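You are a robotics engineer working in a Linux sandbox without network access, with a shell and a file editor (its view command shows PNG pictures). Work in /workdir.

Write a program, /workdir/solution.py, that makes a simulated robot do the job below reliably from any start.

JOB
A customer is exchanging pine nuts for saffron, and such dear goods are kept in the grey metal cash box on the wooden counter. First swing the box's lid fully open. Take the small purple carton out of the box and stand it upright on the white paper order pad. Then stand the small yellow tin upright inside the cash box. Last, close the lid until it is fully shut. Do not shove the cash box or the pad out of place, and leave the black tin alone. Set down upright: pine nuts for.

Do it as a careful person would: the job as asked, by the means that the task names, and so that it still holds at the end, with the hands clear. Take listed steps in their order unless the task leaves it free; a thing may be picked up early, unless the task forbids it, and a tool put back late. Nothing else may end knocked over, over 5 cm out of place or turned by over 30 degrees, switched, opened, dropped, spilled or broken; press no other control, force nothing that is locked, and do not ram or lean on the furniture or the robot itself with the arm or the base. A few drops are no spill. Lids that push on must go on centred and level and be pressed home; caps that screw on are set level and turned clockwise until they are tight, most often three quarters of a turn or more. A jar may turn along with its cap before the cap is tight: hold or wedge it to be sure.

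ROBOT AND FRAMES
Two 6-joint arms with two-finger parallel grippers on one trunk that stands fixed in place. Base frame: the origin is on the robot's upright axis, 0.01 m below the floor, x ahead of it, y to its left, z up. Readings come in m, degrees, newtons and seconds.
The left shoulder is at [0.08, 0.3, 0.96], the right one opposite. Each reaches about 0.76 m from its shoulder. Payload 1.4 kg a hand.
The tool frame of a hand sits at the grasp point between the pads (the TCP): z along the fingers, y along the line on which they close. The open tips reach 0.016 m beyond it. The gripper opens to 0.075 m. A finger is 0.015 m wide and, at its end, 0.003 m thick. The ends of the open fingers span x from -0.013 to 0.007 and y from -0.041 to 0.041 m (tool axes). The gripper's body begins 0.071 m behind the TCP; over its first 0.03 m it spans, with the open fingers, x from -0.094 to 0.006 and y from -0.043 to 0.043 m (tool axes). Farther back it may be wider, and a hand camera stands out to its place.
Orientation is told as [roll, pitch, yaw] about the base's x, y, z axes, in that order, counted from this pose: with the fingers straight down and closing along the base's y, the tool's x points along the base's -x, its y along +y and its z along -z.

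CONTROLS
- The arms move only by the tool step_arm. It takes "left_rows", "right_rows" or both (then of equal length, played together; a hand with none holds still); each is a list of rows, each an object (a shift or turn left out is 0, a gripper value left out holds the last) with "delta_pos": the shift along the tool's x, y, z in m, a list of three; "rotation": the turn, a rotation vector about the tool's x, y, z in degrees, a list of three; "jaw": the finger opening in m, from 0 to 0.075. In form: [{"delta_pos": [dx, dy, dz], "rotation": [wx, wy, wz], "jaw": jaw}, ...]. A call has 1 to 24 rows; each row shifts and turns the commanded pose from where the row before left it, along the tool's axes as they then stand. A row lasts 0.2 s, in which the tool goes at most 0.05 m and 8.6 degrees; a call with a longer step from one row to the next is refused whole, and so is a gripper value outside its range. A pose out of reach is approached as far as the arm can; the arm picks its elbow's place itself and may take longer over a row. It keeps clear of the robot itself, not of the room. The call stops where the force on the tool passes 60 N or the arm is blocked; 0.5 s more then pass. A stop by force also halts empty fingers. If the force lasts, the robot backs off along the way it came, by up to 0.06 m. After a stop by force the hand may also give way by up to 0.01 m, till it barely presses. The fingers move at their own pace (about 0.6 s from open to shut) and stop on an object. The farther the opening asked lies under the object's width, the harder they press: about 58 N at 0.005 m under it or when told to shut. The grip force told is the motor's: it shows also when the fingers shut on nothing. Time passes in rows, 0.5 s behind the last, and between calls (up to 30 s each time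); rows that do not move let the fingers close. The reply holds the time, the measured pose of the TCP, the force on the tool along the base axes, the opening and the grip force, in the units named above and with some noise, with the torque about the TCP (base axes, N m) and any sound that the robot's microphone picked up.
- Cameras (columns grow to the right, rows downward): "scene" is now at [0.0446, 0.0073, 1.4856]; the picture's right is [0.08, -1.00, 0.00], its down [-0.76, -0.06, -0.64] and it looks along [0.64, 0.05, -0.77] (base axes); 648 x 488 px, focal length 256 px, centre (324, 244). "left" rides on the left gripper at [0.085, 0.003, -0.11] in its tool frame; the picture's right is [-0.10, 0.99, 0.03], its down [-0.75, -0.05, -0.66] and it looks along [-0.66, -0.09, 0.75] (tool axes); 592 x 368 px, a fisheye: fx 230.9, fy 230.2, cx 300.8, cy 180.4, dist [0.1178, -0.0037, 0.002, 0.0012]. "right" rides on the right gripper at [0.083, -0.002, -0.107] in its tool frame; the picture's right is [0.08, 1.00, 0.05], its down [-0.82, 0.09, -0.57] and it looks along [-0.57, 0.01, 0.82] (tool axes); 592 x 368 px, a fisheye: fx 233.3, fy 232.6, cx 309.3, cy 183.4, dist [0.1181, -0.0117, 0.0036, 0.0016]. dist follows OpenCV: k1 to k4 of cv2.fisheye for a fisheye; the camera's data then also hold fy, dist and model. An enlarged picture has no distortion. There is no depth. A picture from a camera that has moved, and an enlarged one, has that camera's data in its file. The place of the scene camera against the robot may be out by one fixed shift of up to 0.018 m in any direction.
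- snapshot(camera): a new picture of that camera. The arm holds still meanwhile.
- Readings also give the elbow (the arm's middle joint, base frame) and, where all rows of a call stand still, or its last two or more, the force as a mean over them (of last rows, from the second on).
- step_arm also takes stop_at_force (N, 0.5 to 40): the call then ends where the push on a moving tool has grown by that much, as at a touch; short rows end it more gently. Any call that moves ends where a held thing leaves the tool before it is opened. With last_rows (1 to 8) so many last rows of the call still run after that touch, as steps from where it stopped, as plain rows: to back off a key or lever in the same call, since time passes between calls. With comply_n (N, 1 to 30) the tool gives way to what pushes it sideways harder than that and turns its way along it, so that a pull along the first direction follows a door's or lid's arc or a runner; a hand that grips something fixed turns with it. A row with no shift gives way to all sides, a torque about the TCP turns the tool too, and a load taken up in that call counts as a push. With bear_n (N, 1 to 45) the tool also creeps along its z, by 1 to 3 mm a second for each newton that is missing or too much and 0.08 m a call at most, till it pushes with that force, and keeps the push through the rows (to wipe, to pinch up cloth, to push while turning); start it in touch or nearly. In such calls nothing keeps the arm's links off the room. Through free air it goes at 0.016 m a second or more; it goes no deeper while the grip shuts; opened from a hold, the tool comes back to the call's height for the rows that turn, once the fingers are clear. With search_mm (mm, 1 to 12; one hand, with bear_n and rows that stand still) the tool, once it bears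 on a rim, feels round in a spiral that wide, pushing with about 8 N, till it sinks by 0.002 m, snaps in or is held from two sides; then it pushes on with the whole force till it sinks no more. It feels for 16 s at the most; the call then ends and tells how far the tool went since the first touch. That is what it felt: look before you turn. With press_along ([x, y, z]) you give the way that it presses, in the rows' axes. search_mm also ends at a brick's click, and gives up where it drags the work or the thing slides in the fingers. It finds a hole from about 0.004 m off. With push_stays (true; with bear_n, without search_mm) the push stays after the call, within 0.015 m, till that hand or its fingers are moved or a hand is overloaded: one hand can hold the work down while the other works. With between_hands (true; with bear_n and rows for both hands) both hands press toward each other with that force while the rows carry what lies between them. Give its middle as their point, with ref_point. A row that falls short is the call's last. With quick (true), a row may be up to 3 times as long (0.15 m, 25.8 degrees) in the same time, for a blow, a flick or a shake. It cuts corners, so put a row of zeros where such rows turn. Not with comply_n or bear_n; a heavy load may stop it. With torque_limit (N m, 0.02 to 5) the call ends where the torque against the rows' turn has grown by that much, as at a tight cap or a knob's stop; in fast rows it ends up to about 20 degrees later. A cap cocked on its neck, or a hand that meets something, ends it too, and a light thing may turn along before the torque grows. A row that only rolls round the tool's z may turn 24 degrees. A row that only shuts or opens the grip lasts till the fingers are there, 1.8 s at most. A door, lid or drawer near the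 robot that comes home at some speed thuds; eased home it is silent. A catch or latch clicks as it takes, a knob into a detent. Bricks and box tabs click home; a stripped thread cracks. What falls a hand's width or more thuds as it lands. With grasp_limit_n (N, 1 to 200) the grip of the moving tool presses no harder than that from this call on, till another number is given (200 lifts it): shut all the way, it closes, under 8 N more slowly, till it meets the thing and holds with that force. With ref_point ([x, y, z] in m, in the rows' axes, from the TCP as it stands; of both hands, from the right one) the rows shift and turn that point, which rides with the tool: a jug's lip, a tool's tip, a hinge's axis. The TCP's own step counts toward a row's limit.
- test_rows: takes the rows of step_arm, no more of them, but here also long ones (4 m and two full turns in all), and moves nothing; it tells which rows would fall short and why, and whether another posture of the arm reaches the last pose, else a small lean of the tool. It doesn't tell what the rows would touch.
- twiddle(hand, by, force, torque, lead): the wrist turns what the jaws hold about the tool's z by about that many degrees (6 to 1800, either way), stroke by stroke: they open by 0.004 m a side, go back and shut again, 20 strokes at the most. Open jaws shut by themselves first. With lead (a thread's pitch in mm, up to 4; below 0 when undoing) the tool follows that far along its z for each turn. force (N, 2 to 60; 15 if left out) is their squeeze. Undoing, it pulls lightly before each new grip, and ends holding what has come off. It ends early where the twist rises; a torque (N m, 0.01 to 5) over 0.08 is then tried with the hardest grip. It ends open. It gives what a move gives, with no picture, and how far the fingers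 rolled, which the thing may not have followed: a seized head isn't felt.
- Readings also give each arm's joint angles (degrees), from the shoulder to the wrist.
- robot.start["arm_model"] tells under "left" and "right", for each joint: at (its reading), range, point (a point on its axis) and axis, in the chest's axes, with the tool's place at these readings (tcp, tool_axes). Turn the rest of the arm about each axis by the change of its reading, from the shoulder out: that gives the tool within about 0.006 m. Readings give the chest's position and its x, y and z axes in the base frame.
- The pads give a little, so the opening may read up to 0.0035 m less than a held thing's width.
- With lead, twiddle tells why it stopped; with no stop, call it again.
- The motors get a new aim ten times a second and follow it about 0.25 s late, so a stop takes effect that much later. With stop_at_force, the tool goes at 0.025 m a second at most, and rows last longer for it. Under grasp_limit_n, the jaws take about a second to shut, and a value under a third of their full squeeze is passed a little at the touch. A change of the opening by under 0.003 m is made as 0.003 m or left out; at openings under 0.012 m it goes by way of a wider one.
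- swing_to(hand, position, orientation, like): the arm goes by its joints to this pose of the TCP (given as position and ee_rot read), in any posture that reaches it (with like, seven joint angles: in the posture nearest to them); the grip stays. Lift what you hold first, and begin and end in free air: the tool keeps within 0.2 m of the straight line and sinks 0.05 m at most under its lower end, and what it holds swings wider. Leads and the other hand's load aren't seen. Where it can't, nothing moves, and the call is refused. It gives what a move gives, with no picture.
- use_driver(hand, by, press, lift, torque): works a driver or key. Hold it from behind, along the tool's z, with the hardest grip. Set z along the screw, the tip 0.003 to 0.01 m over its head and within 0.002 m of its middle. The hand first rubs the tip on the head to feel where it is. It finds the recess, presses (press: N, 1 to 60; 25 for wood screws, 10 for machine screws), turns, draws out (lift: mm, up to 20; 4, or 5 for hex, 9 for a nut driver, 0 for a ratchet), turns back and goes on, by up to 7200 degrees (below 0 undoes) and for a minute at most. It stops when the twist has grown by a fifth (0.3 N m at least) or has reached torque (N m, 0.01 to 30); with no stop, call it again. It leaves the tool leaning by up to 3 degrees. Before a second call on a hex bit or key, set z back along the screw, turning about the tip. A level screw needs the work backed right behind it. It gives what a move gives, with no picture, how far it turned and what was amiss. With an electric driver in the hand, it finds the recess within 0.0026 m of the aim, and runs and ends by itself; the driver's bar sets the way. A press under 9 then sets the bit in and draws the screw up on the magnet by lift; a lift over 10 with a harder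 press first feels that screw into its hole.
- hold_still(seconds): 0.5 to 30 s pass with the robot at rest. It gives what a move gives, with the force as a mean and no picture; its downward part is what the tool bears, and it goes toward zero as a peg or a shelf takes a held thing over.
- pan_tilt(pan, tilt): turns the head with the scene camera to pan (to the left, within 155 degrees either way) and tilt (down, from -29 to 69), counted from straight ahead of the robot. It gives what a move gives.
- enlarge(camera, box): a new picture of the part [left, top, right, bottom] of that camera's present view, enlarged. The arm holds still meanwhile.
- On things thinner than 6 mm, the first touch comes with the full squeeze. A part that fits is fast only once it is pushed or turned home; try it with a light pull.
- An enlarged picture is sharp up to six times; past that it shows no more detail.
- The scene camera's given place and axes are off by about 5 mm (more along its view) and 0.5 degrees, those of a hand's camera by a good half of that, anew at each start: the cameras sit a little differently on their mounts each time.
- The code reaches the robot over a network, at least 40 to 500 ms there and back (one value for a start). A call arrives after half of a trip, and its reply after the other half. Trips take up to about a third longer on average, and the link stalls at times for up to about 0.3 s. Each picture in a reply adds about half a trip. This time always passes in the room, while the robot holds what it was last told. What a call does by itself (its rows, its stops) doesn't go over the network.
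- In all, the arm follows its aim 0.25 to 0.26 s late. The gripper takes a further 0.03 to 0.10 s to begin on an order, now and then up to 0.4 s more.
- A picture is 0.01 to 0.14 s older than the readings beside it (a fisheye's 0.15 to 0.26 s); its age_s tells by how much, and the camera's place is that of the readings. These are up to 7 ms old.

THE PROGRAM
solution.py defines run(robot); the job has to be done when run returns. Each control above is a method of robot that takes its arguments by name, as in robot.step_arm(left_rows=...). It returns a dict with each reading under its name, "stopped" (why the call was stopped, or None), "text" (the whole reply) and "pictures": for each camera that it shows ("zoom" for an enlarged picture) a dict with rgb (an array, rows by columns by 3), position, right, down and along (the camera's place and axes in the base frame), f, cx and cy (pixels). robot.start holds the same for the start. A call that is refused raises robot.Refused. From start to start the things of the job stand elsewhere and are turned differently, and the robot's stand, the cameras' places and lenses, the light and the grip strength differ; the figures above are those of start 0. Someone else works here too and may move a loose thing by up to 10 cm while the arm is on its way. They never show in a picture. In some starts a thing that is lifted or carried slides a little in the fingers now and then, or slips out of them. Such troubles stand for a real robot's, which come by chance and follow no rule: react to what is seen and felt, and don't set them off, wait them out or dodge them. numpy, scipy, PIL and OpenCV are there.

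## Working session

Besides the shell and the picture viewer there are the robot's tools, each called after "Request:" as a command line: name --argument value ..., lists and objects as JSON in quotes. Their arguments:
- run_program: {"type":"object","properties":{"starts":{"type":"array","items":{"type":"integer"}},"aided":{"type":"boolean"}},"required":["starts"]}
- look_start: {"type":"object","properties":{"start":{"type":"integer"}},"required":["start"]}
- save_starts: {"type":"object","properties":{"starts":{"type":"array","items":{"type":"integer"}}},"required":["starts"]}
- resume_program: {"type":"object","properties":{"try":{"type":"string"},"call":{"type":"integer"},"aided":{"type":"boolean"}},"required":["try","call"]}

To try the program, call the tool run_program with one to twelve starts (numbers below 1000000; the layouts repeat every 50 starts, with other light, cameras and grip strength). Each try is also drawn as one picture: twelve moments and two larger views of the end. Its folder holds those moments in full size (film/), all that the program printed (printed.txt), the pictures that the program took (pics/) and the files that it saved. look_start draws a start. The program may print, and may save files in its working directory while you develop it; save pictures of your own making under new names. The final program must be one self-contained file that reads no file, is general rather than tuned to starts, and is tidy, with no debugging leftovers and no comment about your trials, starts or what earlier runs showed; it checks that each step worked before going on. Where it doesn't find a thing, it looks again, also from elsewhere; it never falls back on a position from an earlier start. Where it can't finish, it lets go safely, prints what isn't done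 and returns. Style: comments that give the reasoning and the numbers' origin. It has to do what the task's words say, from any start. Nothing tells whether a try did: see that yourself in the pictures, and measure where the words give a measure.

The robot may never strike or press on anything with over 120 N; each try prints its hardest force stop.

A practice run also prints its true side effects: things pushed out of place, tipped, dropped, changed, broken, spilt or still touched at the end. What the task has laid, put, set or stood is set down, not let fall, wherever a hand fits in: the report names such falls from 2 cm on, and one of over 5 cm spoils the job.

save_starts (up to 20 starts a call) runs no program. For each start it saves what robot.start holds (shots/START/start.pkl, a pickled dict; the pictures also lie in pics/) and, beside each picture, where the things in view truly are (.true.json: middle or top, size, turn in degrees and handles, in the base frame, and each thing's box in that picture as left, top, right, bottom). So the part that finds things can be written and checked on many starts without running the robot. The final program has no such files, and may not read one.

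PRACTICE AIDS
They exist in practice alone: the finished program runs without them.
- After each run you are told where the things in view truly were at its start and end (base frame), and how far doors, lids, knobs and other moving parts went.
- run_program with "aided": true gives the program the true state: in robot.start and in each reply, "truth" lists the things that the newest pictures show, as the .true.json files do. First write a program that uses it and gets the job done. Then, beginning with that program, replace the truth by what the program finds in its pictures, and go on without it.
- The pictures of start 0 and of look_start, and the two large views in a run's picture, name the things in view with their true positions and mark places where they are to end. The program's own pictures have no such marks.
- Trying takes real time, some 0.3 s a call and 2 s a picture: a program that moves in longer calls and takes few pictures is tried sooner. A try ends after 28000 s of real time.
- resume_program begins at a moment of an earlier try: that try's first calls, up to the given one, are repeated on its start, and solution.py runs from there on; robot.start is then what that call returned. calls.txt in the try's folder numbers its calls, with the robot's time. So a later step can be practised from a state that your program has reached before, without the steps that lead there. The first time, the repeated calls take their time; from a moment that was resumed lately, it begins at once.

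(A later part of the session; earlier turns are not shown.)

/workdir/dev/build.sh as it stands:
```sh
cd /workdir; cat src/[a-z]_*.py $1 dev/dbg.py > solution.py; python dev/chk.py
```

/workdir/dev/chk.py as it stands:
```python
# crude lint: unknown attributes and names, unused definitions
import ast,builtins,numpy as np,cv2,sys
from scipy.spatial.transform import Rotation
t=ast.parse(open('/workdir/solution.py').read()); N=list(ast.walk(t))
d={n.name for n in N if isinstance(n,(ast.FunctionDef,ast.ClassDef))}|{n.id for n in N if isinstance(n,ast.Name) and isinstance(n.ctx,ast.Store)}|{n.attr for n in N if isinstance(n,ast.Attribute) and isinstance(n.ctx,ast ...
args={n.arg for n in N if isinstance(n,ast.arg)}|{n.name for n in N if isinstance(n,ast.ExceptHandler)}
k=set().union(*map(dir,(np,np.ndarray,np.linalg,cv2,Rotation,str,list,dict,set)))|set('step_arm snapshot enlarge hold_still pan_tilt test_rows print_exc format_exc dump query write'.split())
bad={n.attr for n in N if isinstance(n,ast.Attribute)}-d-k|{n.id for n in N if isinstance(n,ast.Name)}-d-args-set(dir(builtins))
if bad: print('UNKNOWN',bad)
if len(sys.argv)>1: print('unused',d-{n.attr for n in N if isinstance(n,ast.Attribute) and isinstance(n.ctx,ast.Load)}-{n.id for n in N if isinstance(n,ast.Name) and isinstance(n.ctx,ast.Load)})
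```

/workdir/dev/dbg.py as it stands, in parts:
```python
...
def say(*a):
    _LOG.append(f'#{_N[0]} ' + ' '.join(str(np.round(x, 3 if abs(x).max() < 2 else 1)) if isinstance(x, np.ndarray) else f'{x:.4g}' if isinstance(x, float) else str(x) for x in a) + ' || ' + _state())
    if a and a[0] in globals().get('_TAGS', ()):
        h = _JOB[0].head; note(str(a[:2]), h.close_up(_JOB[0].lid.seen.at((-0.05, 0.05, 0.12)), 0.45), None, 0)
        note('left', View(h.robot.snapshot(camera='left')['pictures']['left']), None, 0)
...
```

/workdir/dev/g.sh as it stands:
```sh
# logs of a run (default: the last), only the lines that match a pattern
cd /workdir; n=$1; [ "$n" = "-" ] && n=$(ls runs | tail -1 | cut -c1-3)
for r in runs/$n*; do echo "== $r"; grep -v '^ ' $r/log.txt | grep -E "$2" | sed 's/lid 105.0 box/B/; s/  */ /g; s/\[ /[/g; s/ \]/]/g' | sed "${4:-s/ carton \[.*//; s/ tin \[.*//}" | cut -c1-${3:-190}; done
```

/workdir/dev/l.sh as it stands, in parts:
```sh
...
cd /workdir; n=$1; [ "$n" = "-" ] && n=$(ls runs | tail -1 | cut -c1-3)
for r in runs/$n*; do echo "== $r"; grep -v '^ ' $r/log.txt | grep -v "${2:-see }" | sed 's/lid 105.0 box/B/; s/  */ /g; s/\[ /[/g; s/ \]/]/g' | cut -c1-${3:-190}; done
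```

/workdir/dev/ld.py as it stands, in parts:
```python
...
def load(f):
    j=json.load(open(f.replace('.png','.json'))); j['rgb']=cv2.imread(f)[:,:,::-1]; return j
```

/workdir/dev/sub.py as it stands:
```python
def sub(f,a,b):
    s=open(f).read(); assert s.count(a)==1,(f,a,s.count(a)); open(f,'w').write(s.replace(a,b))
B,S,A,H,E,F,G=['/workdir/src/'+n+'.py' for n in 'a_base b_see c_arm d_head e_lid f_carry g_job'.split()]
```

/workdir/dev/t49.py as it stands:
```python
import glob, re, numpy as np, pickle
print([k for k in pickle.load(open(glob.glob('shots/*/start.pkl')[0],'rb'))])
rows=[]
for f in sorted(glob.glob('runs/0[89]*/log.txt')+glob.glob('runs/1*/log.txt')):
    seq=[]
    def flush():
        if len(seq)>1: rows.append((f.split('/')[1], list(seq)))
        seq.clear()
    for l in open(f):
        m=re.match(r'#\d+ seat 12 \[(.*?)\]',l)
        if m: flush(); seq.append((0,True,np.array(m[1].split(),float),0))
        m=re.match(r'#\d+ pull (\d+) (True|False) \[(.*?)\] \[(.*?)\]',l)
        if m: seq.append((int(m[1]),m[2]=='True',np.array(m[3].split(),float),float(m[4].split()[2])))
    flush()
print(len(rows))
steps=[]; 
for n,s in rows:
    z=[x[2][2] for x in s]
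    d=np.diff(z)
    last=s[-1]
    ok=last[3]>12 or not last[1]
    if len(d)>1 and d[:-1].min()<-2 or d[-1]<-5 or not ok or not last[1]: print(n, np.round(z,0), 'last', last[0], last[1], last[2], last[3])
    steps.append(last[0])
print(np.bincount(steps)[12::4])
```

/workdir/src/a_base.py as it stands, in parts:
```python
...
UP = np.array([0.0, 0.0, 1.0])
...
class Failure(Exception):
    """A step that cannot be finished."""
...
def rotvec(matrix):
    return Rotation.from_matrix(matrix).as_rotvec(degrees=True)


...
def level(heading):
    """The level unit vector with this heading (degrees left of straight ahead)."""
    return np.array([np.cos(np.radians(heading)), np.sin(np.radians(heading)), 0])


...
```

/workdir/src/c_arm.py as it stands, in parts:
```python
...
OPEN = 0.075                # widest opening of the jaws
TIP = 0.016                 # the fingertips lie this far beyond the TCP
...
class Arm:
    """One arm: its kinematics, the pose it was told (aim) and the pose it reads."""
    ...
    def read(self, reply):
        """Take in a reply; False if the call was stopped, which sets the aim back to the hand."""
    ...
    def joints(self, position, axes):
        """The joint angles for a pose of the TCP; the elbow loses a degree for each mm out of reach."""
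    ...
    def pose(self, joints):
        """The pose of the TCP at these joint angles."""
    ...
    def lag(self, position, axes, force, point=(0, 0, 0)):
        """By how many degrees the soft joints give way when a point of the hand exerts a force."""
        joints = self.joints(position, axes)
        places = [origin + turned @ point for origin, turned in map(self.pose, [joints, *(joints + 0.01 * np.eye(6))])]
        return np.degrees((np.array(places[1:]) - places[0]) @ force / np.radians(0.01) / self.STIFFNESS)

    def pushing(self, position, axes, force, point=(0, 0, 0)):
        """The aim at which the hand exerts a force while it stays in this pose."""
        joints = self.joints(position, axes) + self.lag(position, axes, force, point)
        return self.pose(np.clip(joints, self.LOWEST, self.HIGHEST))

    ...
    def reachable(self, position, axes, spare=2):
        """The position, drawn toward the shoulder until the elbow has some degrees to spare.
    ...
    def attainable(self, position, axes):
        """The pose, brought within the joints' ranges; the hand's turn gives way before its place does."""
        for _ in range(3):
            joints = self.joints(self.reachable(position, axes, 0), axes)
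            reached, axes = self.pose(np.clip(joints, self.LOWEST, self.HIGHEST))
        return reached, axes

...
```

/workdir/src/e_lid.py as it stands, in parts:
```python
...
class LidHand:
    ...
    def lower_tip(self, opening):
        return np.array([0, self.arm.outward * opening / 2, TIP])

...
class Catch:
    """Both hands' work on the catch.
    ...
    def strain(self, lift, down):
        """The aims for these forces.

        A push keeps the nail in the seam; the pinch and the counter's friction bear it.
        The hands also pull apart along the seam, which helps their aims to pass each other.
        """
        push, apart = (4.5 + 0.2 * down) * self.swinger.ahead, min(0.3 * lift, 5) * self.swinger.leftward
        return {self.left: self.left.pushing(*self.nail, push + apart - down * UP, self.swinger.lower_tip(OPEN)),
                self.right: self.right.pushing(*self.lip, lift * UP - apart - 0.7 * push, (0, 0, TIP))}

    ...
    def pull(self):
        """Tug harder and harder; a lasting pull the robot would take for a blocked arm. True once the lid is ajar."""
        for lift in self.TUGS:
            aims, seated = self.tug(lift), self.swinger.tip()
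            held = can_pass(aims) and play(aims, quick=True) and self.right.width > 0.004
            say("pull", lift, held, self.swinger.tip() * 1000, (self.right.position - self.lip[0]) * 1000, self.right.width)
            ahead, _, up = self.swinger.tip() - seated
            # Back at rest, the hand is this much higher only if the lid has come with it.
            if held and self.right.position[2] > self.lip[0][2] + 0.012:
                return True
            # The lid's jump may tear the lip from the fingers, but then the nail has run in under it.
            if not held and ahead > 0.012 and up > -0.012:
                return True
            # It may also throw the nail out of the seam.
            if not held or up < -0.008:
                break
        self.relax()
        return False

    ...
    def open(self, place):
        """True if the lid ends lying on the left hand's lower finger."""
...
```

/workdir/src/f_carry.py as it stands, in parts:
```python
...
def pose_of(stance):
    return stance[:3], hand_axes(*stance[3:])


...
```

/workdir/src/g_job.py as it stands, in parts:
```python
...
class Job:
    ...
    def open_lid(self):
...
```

```bash
cd /workdir/dev && cat > t52.py <<'EOF'
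import pickle,glob,numpy as np
src=''.join(open(f).read() for f in sorted(glob.glob('/workdir/src/[a-z]_*.py')))
exec(src); say=note=say_lie=lambda *a:None
np.set_printoptions(precision=1,suppress=True,linewidth=200)
class R: start=pickle.load(open(sorted(glob.glob('/workdir/shots/*/start.pkl'))[0],'rb'))
L=Arm(R,'left'); Rr=Arm(R,'right')
if __name__=='__main__':
  print([j['range'] for j in R.start['arm_model']['left']['joints']] if 'joints' in R.start['arm_model']['left'] else R.start['arm_model']['left'])
  for q,h in (([-36,-1,111,32,22.5,-115],21),([-34.7,14,95.2,28.1,11.4,-101.4],4),([5,27.1,76,44.6,-30.9,-49.9],-12),([-9.7,-2.3,120.4,20.5,-9.4,-79.5],0)):
    p=L.pose(np.array(q,float)); print('nail',p[0]*100)
    for lift in range(12,49,4):
        down=max(lift-4,12); push=(4.5+0.2*down)*level(h); apart=min(0.3*lift,5)*level(h+90)
        j=np.array(q)+L.lag(*p,push+apart-down*UP,np.array([0,OPEN/2,TIP])); a=L.pushing(*p,push+apart-down*UP,np.array([0,OPEN/2,TIP]))
        w=a[0]-a[1]@L.TOOL-L.base
        print(lift,j,'back',L.joints(*a),'aim',a[0]*100,'wrist r',np.hypot(*w[:2])*100)
EOF
python t52.py
```

```text
{'at': [-0.28, 26.54, 0.0, 93.21, 60.06, 90.33, -0.23], 'range': [[-148.0, 173.0], [-88.0, 118.0], [0.0, 0.0], [2.0, 175.0], [-88.0, 88.0], [2.0, 178.0], [-118.0, 118.0]], 'point': [[0.06, 0.3, -0.0409], [0.08, 0.3001, 0.0], [0.08, 0.3001, 0.0], [0.198, 0.3006, 0.2362], [0.4404, 0.3018, 0.1667], [0.4802, 0.302, 0.0928], [0.4408, 0.3021, 0.0574]], 'axis': [[0.0, 0.0, -1.0], [-0.0049, 1.0, 0.0], [0.0, 0.0, 0.0], [-0.0049, 1.0, 0.0], [-0.0049, 1.0, 0.0], [1.0, 0.0049, 0.0032], [-0.0032, -0.0058, 1.0]], 'slides': [False, False, False, False, False, False, False], 'tcp': [0.3972, 0.3028, -0.0738], 'tool_axes': [[-1.0, -0.0009, -0.0032], [-0.0009, 1.0, 0.0058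], [0.0032, 0.0058, -1.0]]}
nail [ 42.4   6.9 101.7]
12 [ -33.7    2.4  114.3   41.4   29.9 -112.5] back [ -33.7    2.4  114.3   41.4   29.9 -112.5] aim [40.4 12.8 95.2] wrist r 30.443509189263153
16 [ -33.5    2.4  114.5   42.7   30.7 -112.2] back [ -33.5    2.4  114.5   42.7   30.7 -112.2] aim [40.  13.4 94.9] wrist r 30.25043517759189
20 [ -33.3    3.5  115.6   45.8   31.2 -111.5] back [ -33.3    3.5  115.6   45.8   31.2 -111.5] aim [38.6 14.7 93.1] wrist r 29.87376895010259
24 [ -33.1    4.7  116.7   48.7   31.5 -110.9] back [ -33.1    4.7  116.7   48.7   31.5 -110.9] aim [37.2 15.9 91.6] wrist r 29.477178450241027
28 [ -32.9    5.8  117.7   51.6   31.9 -110.3] back [ -32.9    5.8  117.7   51.6   31.9 -110.3] aim [35.7 17.1 90.2] wrist r 29.03364566610302
32 [ -32.7    7.   118.8   54.5   32.3 -109.7] back [ -32.7    7.   118.8   54.5   32.3 -109.7] aim [34.1 18.3 89.1] wrist r 28.548642251684807
36 [ -32.5    8.1  119.9   57.4   32.6 -109.1] back [ -32.5    8.1  119.9   57.4   32.6 -109.1] aim [32.5 19.6 88.1] wrist r 28.02773290729059
40 [ -32.3    9.2  121.    60.3   33.  -108.5] back [ -32.3    9.2  121.    60.3   33.  -108.5] aim [30.9 20.9 87.3] wrist r 27.476532864246057
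44 [ -32.1   10.4  122.    63.2   33.4 -107.8] back [ -32.1   10.4  122.    63.2   33.4 -107.8] aim [29.2 22.1 86.8] wrist r 26.900665308007692
48 [ -31.9   11.5  123.1   66.1   33.8 -107.2] back [ -31.9   11.5  123.1   66.1   33.8 -107.2] aim [27.6 23.4 86.4] wrist r 26.305719073762845
nail [ 47.2   0.3 101.8]
12 [-32.2  18.1  98.2  35.1  19.9 -98.9] back [-32.2  18.1  98.2  35.1  19.9 -98.9] aim [46.8  6.2 94.4] wrist r 38.36439635753111
16 [-31.8  18.1  98.3  36.   20.9 -98.6] back [-31.8  18.1  98.3  36.   20.9 -98.6] aim [46.7  6.9 94.2] wrist r 38.23140368875562
20 [-31.6  19.5  99.4  39.   21.9 -97.9] back [-31.6  19.5  99.4  39.   21.9 -97.9] aim [45.4  8.3 91.9] wrist r 37.928217165949945
24 [-31.4  20.8 100.5  41.9  22.7 -97.3] back [-31.4  20.8 100.5  41.9  22.7 -97.3] aim [44.   9.6 89.9] wrist r 37.57501990231252
28 [-31.2  22.2 101.5  44.7  23.5 -96.7] back [-31.2  22.2 101.5  44.7  23.5 -96.7] aim [42.5 10.9 88. ] wrist r 37.155182669977656
32 [-31.1  23.5 102.6  47.6  24.3 -96.1] back [-31.1  23.5 102.6  47.6  24.3 -96.1] aim [40.9 12.3 86.4] wrist r 36.6745943114228
36 [-30.9  24.9 103.7  50.4  25.1 -95.4] back [-30.9  24.9 103.7  50.4  25.1 -95.4] aim [39.2 13.7 85.1] wrist r 36.13932984271056
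40 [-30.7  26.3 104.7  53.3  25.9 -94.8] back [-30.7  26.3 104.7  53.3  25.9 -94.8] aim [37.5 15.2 83.9] wrist r 35.55560097150362
44 [-30.5  27.6 105.8  56.1  26.7 -94.2] back [-30.5  27.6 105.8  56.1  26.7 -94.2] aim [35.8 16.6 83. ] wrist r 34.92970598463096
48 [-30.3  29.  106.8  59.   27.5 -93.6] back [-30.3  29.  106.8  59.   27.5 -93.6] aim [34.  18.  82.2] wrist r 34.267979422449166
nail [ 54.3  22.8 101.4]
12 [  6.   31.   77.6  39.9 -21.4 -47.1] back [  6.   31.   77.6  39.9 -21.4 -47.1] aim [56.2 26.2 96.4] wrist r 44.60025519455504
16 [  6.4  31.   77.5  39.4 -20.3 -46.8] back [  6.4  31.   77.5  39.4 -20.3 -46.8] aim [56.5 26.9 96.4] wrist r 44.65816473009199
20 [  6.5  32.3  78.3  40.  -18.1 -46.1] back [  6.5  32.3  78.3  40.  -18.1 -46.1] aim [56.  27.5 94.4] wrist r 44.76846510730731
24 [  6.5  33.6  79.1  40.7 -16.1 -45.4] back [  6.5  33.6  79.1  40.7 -16.1 -45.4] aim [55.4 27.9 92.5] wrist r 44.82011637208513
28 [  6.4  34.9  80.   41.4 -14.1 -44.8] back [  6.4  34.9  80.   41.4 -14.1 -44.8] aim [54.6 28.4 90.7] wrist r 44.82340818122825
32 [  6.4  36.2  80.8  42.1 -12.  -44.1] back [  6.4  36.2  80.8  42.1 -12.  -44.1] aim [53.8 28.9 88.9] wrist r 44.77907527950373
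36 [  6.4  37.4  81.6  42.8 -10.  -43.5] back [  6.4  37.4  81.6  42.8 -10.  -43.5] aim [53.  29.3 87.2] wrist r 44.687916833653105
40 [  6.4  38.7  82.4  43.5  -8.  -42.8] back [  6.4  38.7  82.4  43.5  -8.  -42.8] aim [52.  29.8 85.6] wrist r 44.55079436600321
44 [  6.4  40.   83.2  44.2  -6.  -42.2] back [  6.4  40.   83.2  44.2  -6.  -42.2] aim [51.  30.3 84.1] wrist r 44.368629593119515
48 [  6.3  41.3  84.   44.9  -4.  -41.5] back [  6.3  41.3  84.   44.9  -4.  -41.5] aim [49.9 30.8 82.6] wrist r 44.14240217440258
nail [44.3 16.4 98.3]
12 [ -8.1   0.8 122.4  21.8   0.2 -77.1] back [ -8.1   0.8 122.4  21.8   0.2 -77.1] aim [44.2 20.3 93.8] wrist r 30.390090949809263
16 [ -7.8   0.8 122.4  22.1   1.4 -76.7] back [ -7.8   0.8 122.4  22.1   1.4 -76.7] aim [44.2 20.8 93.6] wrist r 30.35390141507622
20 [ -7.7   1.8 123.3  24.1   3.  -76.1] back [ -7.7   1.8 123.3  24.1   3.  -76.1] aim [43.  21.6 91.8] wrist r 30.094532951128304
24 [ -7.6   2.8 124.3  26.1   4.5 -75.5] back [ -7.6   2.8 124.3  26.1   4.5 -75.5] aim [41.7 22.3 90.2] wrist r 29.795646130130493
28 [ -7.5   3.9 125.2  28.1   5.9 -74.9] back [ -7.5   3.9 125.2  28.1   5.9 -74.9] aim [40.4 22.9 88.6] wrist r 29.45356345008614
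32 [ -7.4   4.9 126.1  30.1   7.4 -74.2] back [ -7.4   4.9 126.1  30.1   7.4 -74.2] aim [38.9 23.6 87.2] wrist r 29.07075833242087
36 [ -7.4   5.9 127.   32.1   8.8 -73.6] back [ -7.4   5.9 127.   32.1   8.8 -73.6] aim [37.4 24.3 86. ] wrist r 28.649800553925985
40 [ -7.3   7.  127.9  34.2  10.3 -73. ] back [ -7.3   7.  127.9  34.2  10.3 -73. ] aim [35.8 25.  84.8] wrist r 28.193344871797173
44 [ -7.2   8.  128.8  36.2  11.8 -72.4] back [ -7.2   8.  128.8  36.2  11.8 -72.4] aim [34.2 25.7 83.9] wrist r 27.70411935267524
48 [ -7.2   9.  129.8  38.2  13.2 -71.8] back [ -7.2   9.  129.8  38.2  13.2 -71.8] aim [32.5 26.4 83. ] wrist r 27.18491345970706
```

```bash
cd /workdir && cat > dev/x_slip.py <<'EOF'
TRIES = 3
_K = [(0.5, 5), (0.35, 5), (0.2, 0), (0.2, 5)]
def _strain(self, lift, down):
    k, ap = _K[0] if _K else (0.35, 5)
    push, apart = (6.9 + (k if down > 12 else 0.2) * (down - 12)) * self.swinger.ahead, min(0.3 * lift, ap) * self.swinger.leftward
    return {self.left: self.left.pushing(*self.nail, push + apart - down * UP, self.swinger.lower_tip(OPEN)),
            self.right: self.right.pushing(*self.lip, min(lift, 22 if _K else 99) * UP - apart - 0.7 * push, (0, 0, TIP))}
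Catch.strain = _strain
_pull = Catch.pull
def _p(self):
    say('K', _K[:1]); Catch.TUGS = range(24, 37, 4); r = _pull(self)
    if _K: _K.pop(0)
    if r: raise Failure('open')
    return r
Catch.pull = _p
def run(robot): Job(robot).open_lid()
EOF
sh dev/build.sh dev/x_slip.py
```

```text
UNKNOWN {'swing_to', '_JOB'}
```

Request:
run_program --starts '[256]' --aided true

```text
start 256: the program ran to its end; ended at 490 s after 375 calls; force stops 0; side effects: cash box lid is still touched; picture: runs/113_start256/film.png
truly, at the start (base frame, m): cash box lid middle [0.505, 0.047, 0.983], turned to -0.0 degrees (shut 0.0, open 105.0); saffron carton middle [0.489, 0.04, 0.942], turned 111.0 degrees; order pad middle [0.561, -0.221, 0.912], turned 72.0 degrees; pine nut tin middle [0.398, -0.216, 0.937], turned 122.0 degrees; pepper tin middle [0.39, -0.327, 0.937], turned 130.0 degrees; cash box middle [0.507, 0.047, 0.934], turned -69.0 degrees; cash register drawer release key middle [0.611, -0.417, 1.077], slid to -0.0 (shut 0.0, open 0.004); cash register total key middle [0.617, -0.521, 1.077], slid to -0.0 (shut 0.0, open 0.004); cash register void key middle [0.608, -0.365, 1.077], slid to -0.0 (shut 0.0, open 0.004); cash register drawer middle [0.625, -0.515, 0.943], slid to 0.0 (shut 0.0, open 0.24); cash register chestnuts key middle [0.664, -0.466, 1.077], slid to -0.0 (shut 0.0, open 0.004); cash register juice key middle [0.661, -0.414, 1.077], slid to -0.0 (shut 0.0, open 0.004); cash register parsley key middle [0.667, -0.518, 1.077], slid to -0.0 (shut 0.0, open 0.004); cash register bag key middle [0.658, -0.362, 1.077], slid to -0.0 (shut 0.0, open 0.004)
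truly, at the end (base frame, m): cash box lid middle [0.509, 0.045, 0.993], turned to 6.9 degrees (shut 0.0, open 105.0); saffron carton middle [0.487, 0.037, 0.942], turned 113.0 degrees; order pad middle [0.561, -0.221, 0.912], turned 72.0 degrees; pine nut tin middle [0.398, -0.216, 0.937], turned 122.0 degrees; cash box middle [0.508, 0.045, 0.934], turned -67.0 degrees; pepper tin middle [0.39, -0.327, 0.937], turned 130.0 degrees; cash register void key middle [0.608, -0.365, 1.077], slid to -0.0 (shut 0.0, open 0.004)
truly, parts that move: cash box lid turns from 0 (shut) to 105 (open) degrees: -0 at the start, -0 to 6.9 on the way, 6.9 at the end; cash register drawer release key slides from 0 (shut) to 4 (open) mm: -0 at the start, -0 to -0 on the way, -0 at the end; cash register total key slides from 0 (shut) to 4 (open) mm: -0 at the start, -0 to -0 on the way, -0 at the end; cash register void key slides from 0 (shut) to 4 (open) mm: -0 at the start, -0 to -0 on the way, -0 at the end; cash register drawer slides from 0 (shut) to 240 (open) mm: 0 at the start, 0 to 0 on the way, 0 at the end; cash register chestnuts key slides from 0 (shut) to 4 (open) mm: -0 at the start, -0 to -0 on the way, -0 at the end; cash register juice key slides from 0 (shut) to 4 (open) mm: -0 at the start, -0 to -0 on the way, -0 at the end; cash register parsley key slides from 0 (shut) to 4 (open) mm: -0 at the start, -0 to -0 on the way, -0 at the end
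Failure('open')
```

```bash
cd /workdir && sh dev/g.sh - ' K |seat 12|spread|pull|!!' 150
```

```text
== runs/113_start256
#17 spread 6 -25 || lid -0.0 box 0,0 y0 t0
#127 seat 12 [3.6 10.1 -7.3] || lid 0.0 box -2,0 y1 t0
#127 K [(0.5, 5)] || lid 0.0 box -2,0 y1 t0
#129 pull 24 True [3.8 10.5 -7.7] [0.8 -0.6 2.2] 0.0073 || lid 0.1 box -2,0 y1 t0
#131 pull 28 True [4.3 10.7 -7.6] [1.2 -0.8 2.2] 0.0073 || lid 0.1 box -2,0 y1 t0
#133 pull 32 True [4.1 10.5 -7.5] [2. -1.9 2.3] 0.0073 || lid 0.1 box -1,0 y1 t0
#135 pull 36 True [4.2 10.7 -7.7] [0.4 -0.9 2.3] 0.0073 || lid 0.1 box -1,0 y1 t0
#156 seat 12 [3.8 12.3 -7.2] || lid 0.0 box -1,0 y1 t0
#156 K [(0.35, 5)] || lid 0.0 box -1,0 y1 t0
#158 pull 24 True [3.8 12.6 -7.6] [0.3 -0.3 2.4] 0.0077 || lid 0.1 box -1,0 y0 t0
#160 pull 28 True [3.6 12.4 -7.5] [1.3 -1. 2.5] 0.0077 || lid 0.0 box -1,0 y0 t0
#162 pull 32 True [4.1 12.9 -7.7] [1.3 -1.1 2.5] 0.0077 || lid 0.1 box -1,0 y0 t0
#164 pull 36 True [4.1 12.8 -7.9] [0.4 -0.6 2.7] 0.0077 || lid 0.1 box -1,0 y0 t0
#194 seat 12 [3.8 9.9 -7.1] || lid 0.0 box -1,0 y0 t0
#194 K [(0.2, 0)] || lid 0.0 box -1,0 y0 t0
#196 pull 24 True [3.8 10. -7.4] [-0.9 0.4 3.] 0.0073 || lid 0.1 box -1,0 y0 t0
#198 pull 28 True [3.6 10. -7.4] [-1.2 0.6 2.6] 0.0073 || lid 0.1 box -1,-1 y0 t0
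#200 pull 32 True [5.2 20.2 -25.4] [-1.1 0.2 2.4] 0.0073 || lid 0.0 box -1,-1 y0 t0
#223 spread 6 -25 || lid -0.0 box -1,-1 y0 t0
#339 seat 12 [2.6 10.8 -7.2] || lid 0.0 box -2,-1 y1 t0
#339 K [(0.2, 5)] || lid 0.0 box -2,-1 y1 t0
#341 pull 24 True [2.5 11.2 -7.4] [0.6 -0.5 2.4] 0.0073 || lid 0.1 box -2,-1 y1 t0
#343 pull 28 True [2.6 11.3 -7.6] [0.9 -0.9 2.6] 0.0073 || lid 0.1 box -2,-1 y1 t0
#345 pull 32 True [3.7 26.1 -24.9] [0.8 -1.7 2.5] 0.0073 || lid -0.0 box -1,-3 y2 t0
#369 seat 12 [2.8 11.1 -7.] || lid 0.0 box -1,-3 y2 t0
#369 K [] || lid 0.0 box -1,-3 y2 t0
#371 pull 24 True [2.9 11.4 -7.3] [0. 0. 2.6] 0.0077 || lid 0.1 box -1,-3 y2 t0
#373 pull 28 True [3.2 11.3 -7.4] [1.4 -1.6 2.2] 0.0073 || lid 0.0 box 0,-3 y2 t0
#375 !! stopped in row 9 (right hand): the held thing left the tool; the commanded pose is now the measured one [] || lid 6.9 box 1,-2 y2 t0
#375 pull 32 False [33.8 28.1 -15.6] [2.9 -4.2 40.] 0 || lid 6.9 box 1,-2 y2 t0
```

```bash
cd /workdir && grep -E '^#(15[3-9]|1[6-9][0-9]|2[0-3][0-9]) ' runs/112_start210/log.txt | sed 's/lid 105.0 box/B/; s/  */ /g' | cut -c1-190; cd dev; cat > t53.py <<'EOF'
from t52 import *
st=np.array([.553,.023,.946,76,55]); p,a=pose_of(st)
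for h in np.linspace(0.01,0.125,7):
    q=Rr.reachable(p+h*UP,a); r,b=Rr.attainable(q,a); print(round(h,3),(q-p)*1000,Rr.joints(q,a),rotvec(a.T@b))
EOF
python t53.py
```

```text
#153 see yellow tin [ 0.406 -0.179 0.9 ] -0.0003832 1.004 score 0.8833 || B 11,-8 y-3 t0
#153 plan 38.77 ('right', 0.0351) [55.3 2.3 94.6 76.2 55. ] [ 55.1 -22.6 95.4 -45. 55. ] || B 11,-8 y-3 t0
#153 go 21 0.21 || B 11,-8 y-3 t0
#156 see hand [0.556 0.061 0.911] -2.899 1.003 (np.float64(2.307020201407954), 0, 0) score 0.6833 || B 11,-8 y-3 t0
#156 sight [12.1 23.9 11.5] 10.88 2.307 0.6712 0.6833 0 || B 11,-8 y-3 t0
#156 offset [-0.3 22.4 9.7] || B 11,-8 y-3 t0
#159 see hand [0.55 0.062 0.915] -7.878 1.004 (np.float64(4.915823605425325), 0, 0) score 0.6 || B 11,-8 y-3 t0
#159 sight [-5.5 4.8 4.9] -4.98 4.916 0.7303 0.6 0 || B 11,-8 y-3 t0
#172 lowered [ 4. -0.1 -2.3 -5.3 -8.8 -8.8 -7.5 -7.7 -8.1] || B 11,-8 y-3 t0
#172 down [-0.371 0.274 -0.905] || B 11,-8 y-3 t0
#173 gripped 0.0372 0.0351 || B 11,-8 y-3 t0 carton [0.544, 0.039, 0.931] t0 y77
#174 !! stopped in row 16 (right hand): the held thing left the tool; the commanded pose is now the measured one [] || B 11,-8 y-3 t0 carton [0.537, 0.002, 0.931] t0 y72
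#174 holding 0.0065 || B 11,-8 y-3 t0
#174 go 21 0.21 || B 11,-8 y-3 t0
#179 see purple carton [ 0.55 -0.004 0.9 ] -18.42 1.003 score 0.8833 || B 11,-8 y-3 t0
#180 see yellow tin [ 0.406 -0.179 0.9 ] -0.0003887 1.004 score 0.8917 || B 11,-8 y-3 t0
#180 plan 25.33 ('right', 0.0351) [55.1 0. 93.8 71.6 55. ] [ 56.4 -23.3 94.6 15. 55. ] || B 11,-8 y-3 t0
#180 go 21 0.2105 || B 11,-8 y-3 t0
#183 see hand [0.549 0.015 0.91 ] -12.43 1.003 (np.float64(4.616387255391271), 0, 0) score 0.6833 || B 11,-8 y-3 t0
#183 sight [ 6.1 -3.4 -4.4] 5.987 4.616 0.709 0.6833 0 || B 11,-8 y-3 t0
#183 offset [-2.1 10.7 10.1] || B 11,-8 y-3 t0
#186 see hand [0.546 0.015 0.909] -13.35 1.003 (np.float64(3.1382483077915677), 0, 0) score 0.6083 || B 11,-8 y-3 t0
#186 sight [-1.4 8.2 -0.9] -0.9164 3.138 0.7747 0.6083 0 || B 11,-8 y-3 t0
#201 lowered [-0.2 -9. -4.8 -7.1 -6.6 -7.4 -6.4 -5. -7.8] || B 11,-8 y-3 t0
#201 down [-0.7 -0.6 -4.4] || B 11,-8 y-3 t0
#202 gripped 0.036 0.0351 || B 11,-8 y-3 t0 carton [0.539, 0.0, 0.933] t4 y71
#203 !! stopped in row 10 (right hand): the held thing left the tool; the commanded pose is now the measured one [] || B 11,-8 y-3 t0 carton [0.535, 0.032, 0.931] t0 y75
#203 holding 0.0075 || B 11,-8 y-3 t0
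#203 go 23 0.2304 || B 11,-8 y-3 t0
#208 see purple carton [0.547 0.027 0.9 ] -15.67 1.003 score 0.8917 || B 11,-8 y-3 t0
#209 see yellow tin [ 0.406 -0.179 0.9 ] -9.047e-06 1.004 score 0.8833 || B 11,-8 y-3 t0
#209 plan 26.25 ('right', 0.0351) [54.8 3.1 93.8 74.3 55. ] [ 56.4 -23.3 94.6 15. 55. ] || B 11,-8 y-3 t0
#209 go 22 0.2206 || B 11,-8 y-3 t0
#212 see hand [0.548 0.048 0.913] -3.372 1.003 (np.float64(0.17225038458775999), 0, 0) score 0.675 || B 11,-8 y-3 t0
#212 sight [5.2 6. 2.4] 12.3 0.1723 0.749 0.675 0 || B 11,-8 y-3 t0
#212 offset [ 0.9 21.3 13. ] || B 11,-8 y-3 t0
#215 see hand [0.543 0.051 0.913] -10.19 1.003 (np.float64(4.345828882972411), 0, 0) score 0.5917 || B 11,-8 y-3 t0
#215 sight [-5.4 3.3 0.2] -6.817 4.346 0.6467 0.5917 0 || B 11,-8 y-3 t0
#228 lowered [ 4.4 7.4 8.3 8.5 1.2 -0.6 -5.1 -7.4 -5.8 -7.2 -6.4] || B 11,-8 y-3 t0
#228 down [-0.252 0.436 -0.186] || B 11,-8 y-3 t0
#229 gripped 0.0377 0.0351 || B 11,-8 y-3 t0 carton [0.536, 0.032, 0.931] t1 y74
#230 holding 0.0377 || B 11,-8 y-3 t0 carton [0.517, -0.025, 1.043] t1 y73
#230 go 11 0.1179 || B 11,-8 y-3 t0
#231 holding 0.0355 || B 11,-8 y-3 t0 carton [0.545, -0.21, 1.058] t6 y10
#233 hang 0 [-6. 1.1 -2.9] [96.7 97.5] || B 11,-8 y-3 t0 carton [0.544, -0.211, 1.058] t6 y10
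#234 holding 0.0355 || B 11,-8 y-3 t0 carton [0.543, -0.211, 0.998] t6 y10
0.01 [ 0.  0. 10.] [ 24.8  46.6  56.8  34.7  39.7 -35.5] [-0.  0. -0.]
0.029 [ 0.   0.  29.2] [ 24.8  46.9  51.9  39.3  39.7 -35.5] [-0.  0. -0.]
0.048 [ 0.   0.  48.3] [ 24.8  47.9  45.9  44.4  39.7 -35.5] [-0.  0. -0.]
0.068 [ 0.   0.  67.5] [ 24.8  49.9  37.8  50.5  39.7 -35.5] [-0.  0. -0.]
0.087 [ 0.   0.  86.7] [ 24.8  54.9  23.7  59.6  39.7 -35.5] [-0.  0. -0.]
0.106 [ -5.1 -20.4 105.8] [ 22.9  53.   22.1  64.2  40.9 -37.4] [-0. -0. -0.]
0.125 [-11.6 -46.6 125. ] [ 20.4  50.3  22.   68.8  42.5 -40. ] [-0. -0. -0.]
```

```bash
cd /workdir && python - <<'EOF'
exec(open('dev/sub.py').read())
sub(E, '''        A push keeps the nail in the seam; the pinch and the counter's friction bear it.
''', '''        A push of half its load keeps the nail in the seam; the pinch and the counter's friction bear it.
''')
sub(E, '''        push, apart = (4.5 + 0.2 * down) * self.swinger.ahead, min(0.3 * lift, 5) * self.swinger.leftward
''', '''        push = np.interp(down, (0, 12, 44), (4.5, 7, 20)) * self.swinger.ahead
        apart = min(0.3 * lift, 5) * self.swinger.leftward
''')
sub(E, '''            if not held and ahead > 0.012 and up > -0.012:
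''', '''            if not held and ahead > max(0.012, -up):
''')
EOF
cat >> dev/t49.py <<'EOF'
print([(n[9:],s[-1][0]) for n,s in rows if s[-1][0]>=24])
EOF
python dev/t49.py | tail -1; sh dev/build.sh
```

```text
[('59', 28), ('64', 28), ('56', 28), ('64', 28), ('120', 24), ('124', 24), ('124', 24), ('124', 28), ('116', 28), ('124', 24), ('133', 24), ('137', 28), ('206', 44), ('206', 28), ('206', 28), ('256', 28), ('256', 28), ('256', 28), ('256', 28), ('256', 36), ('256', 36), ('256', 32), ('256', 32), ('256', 32)]
UNKNOWN {'_JOB', 'swing_to'}
```

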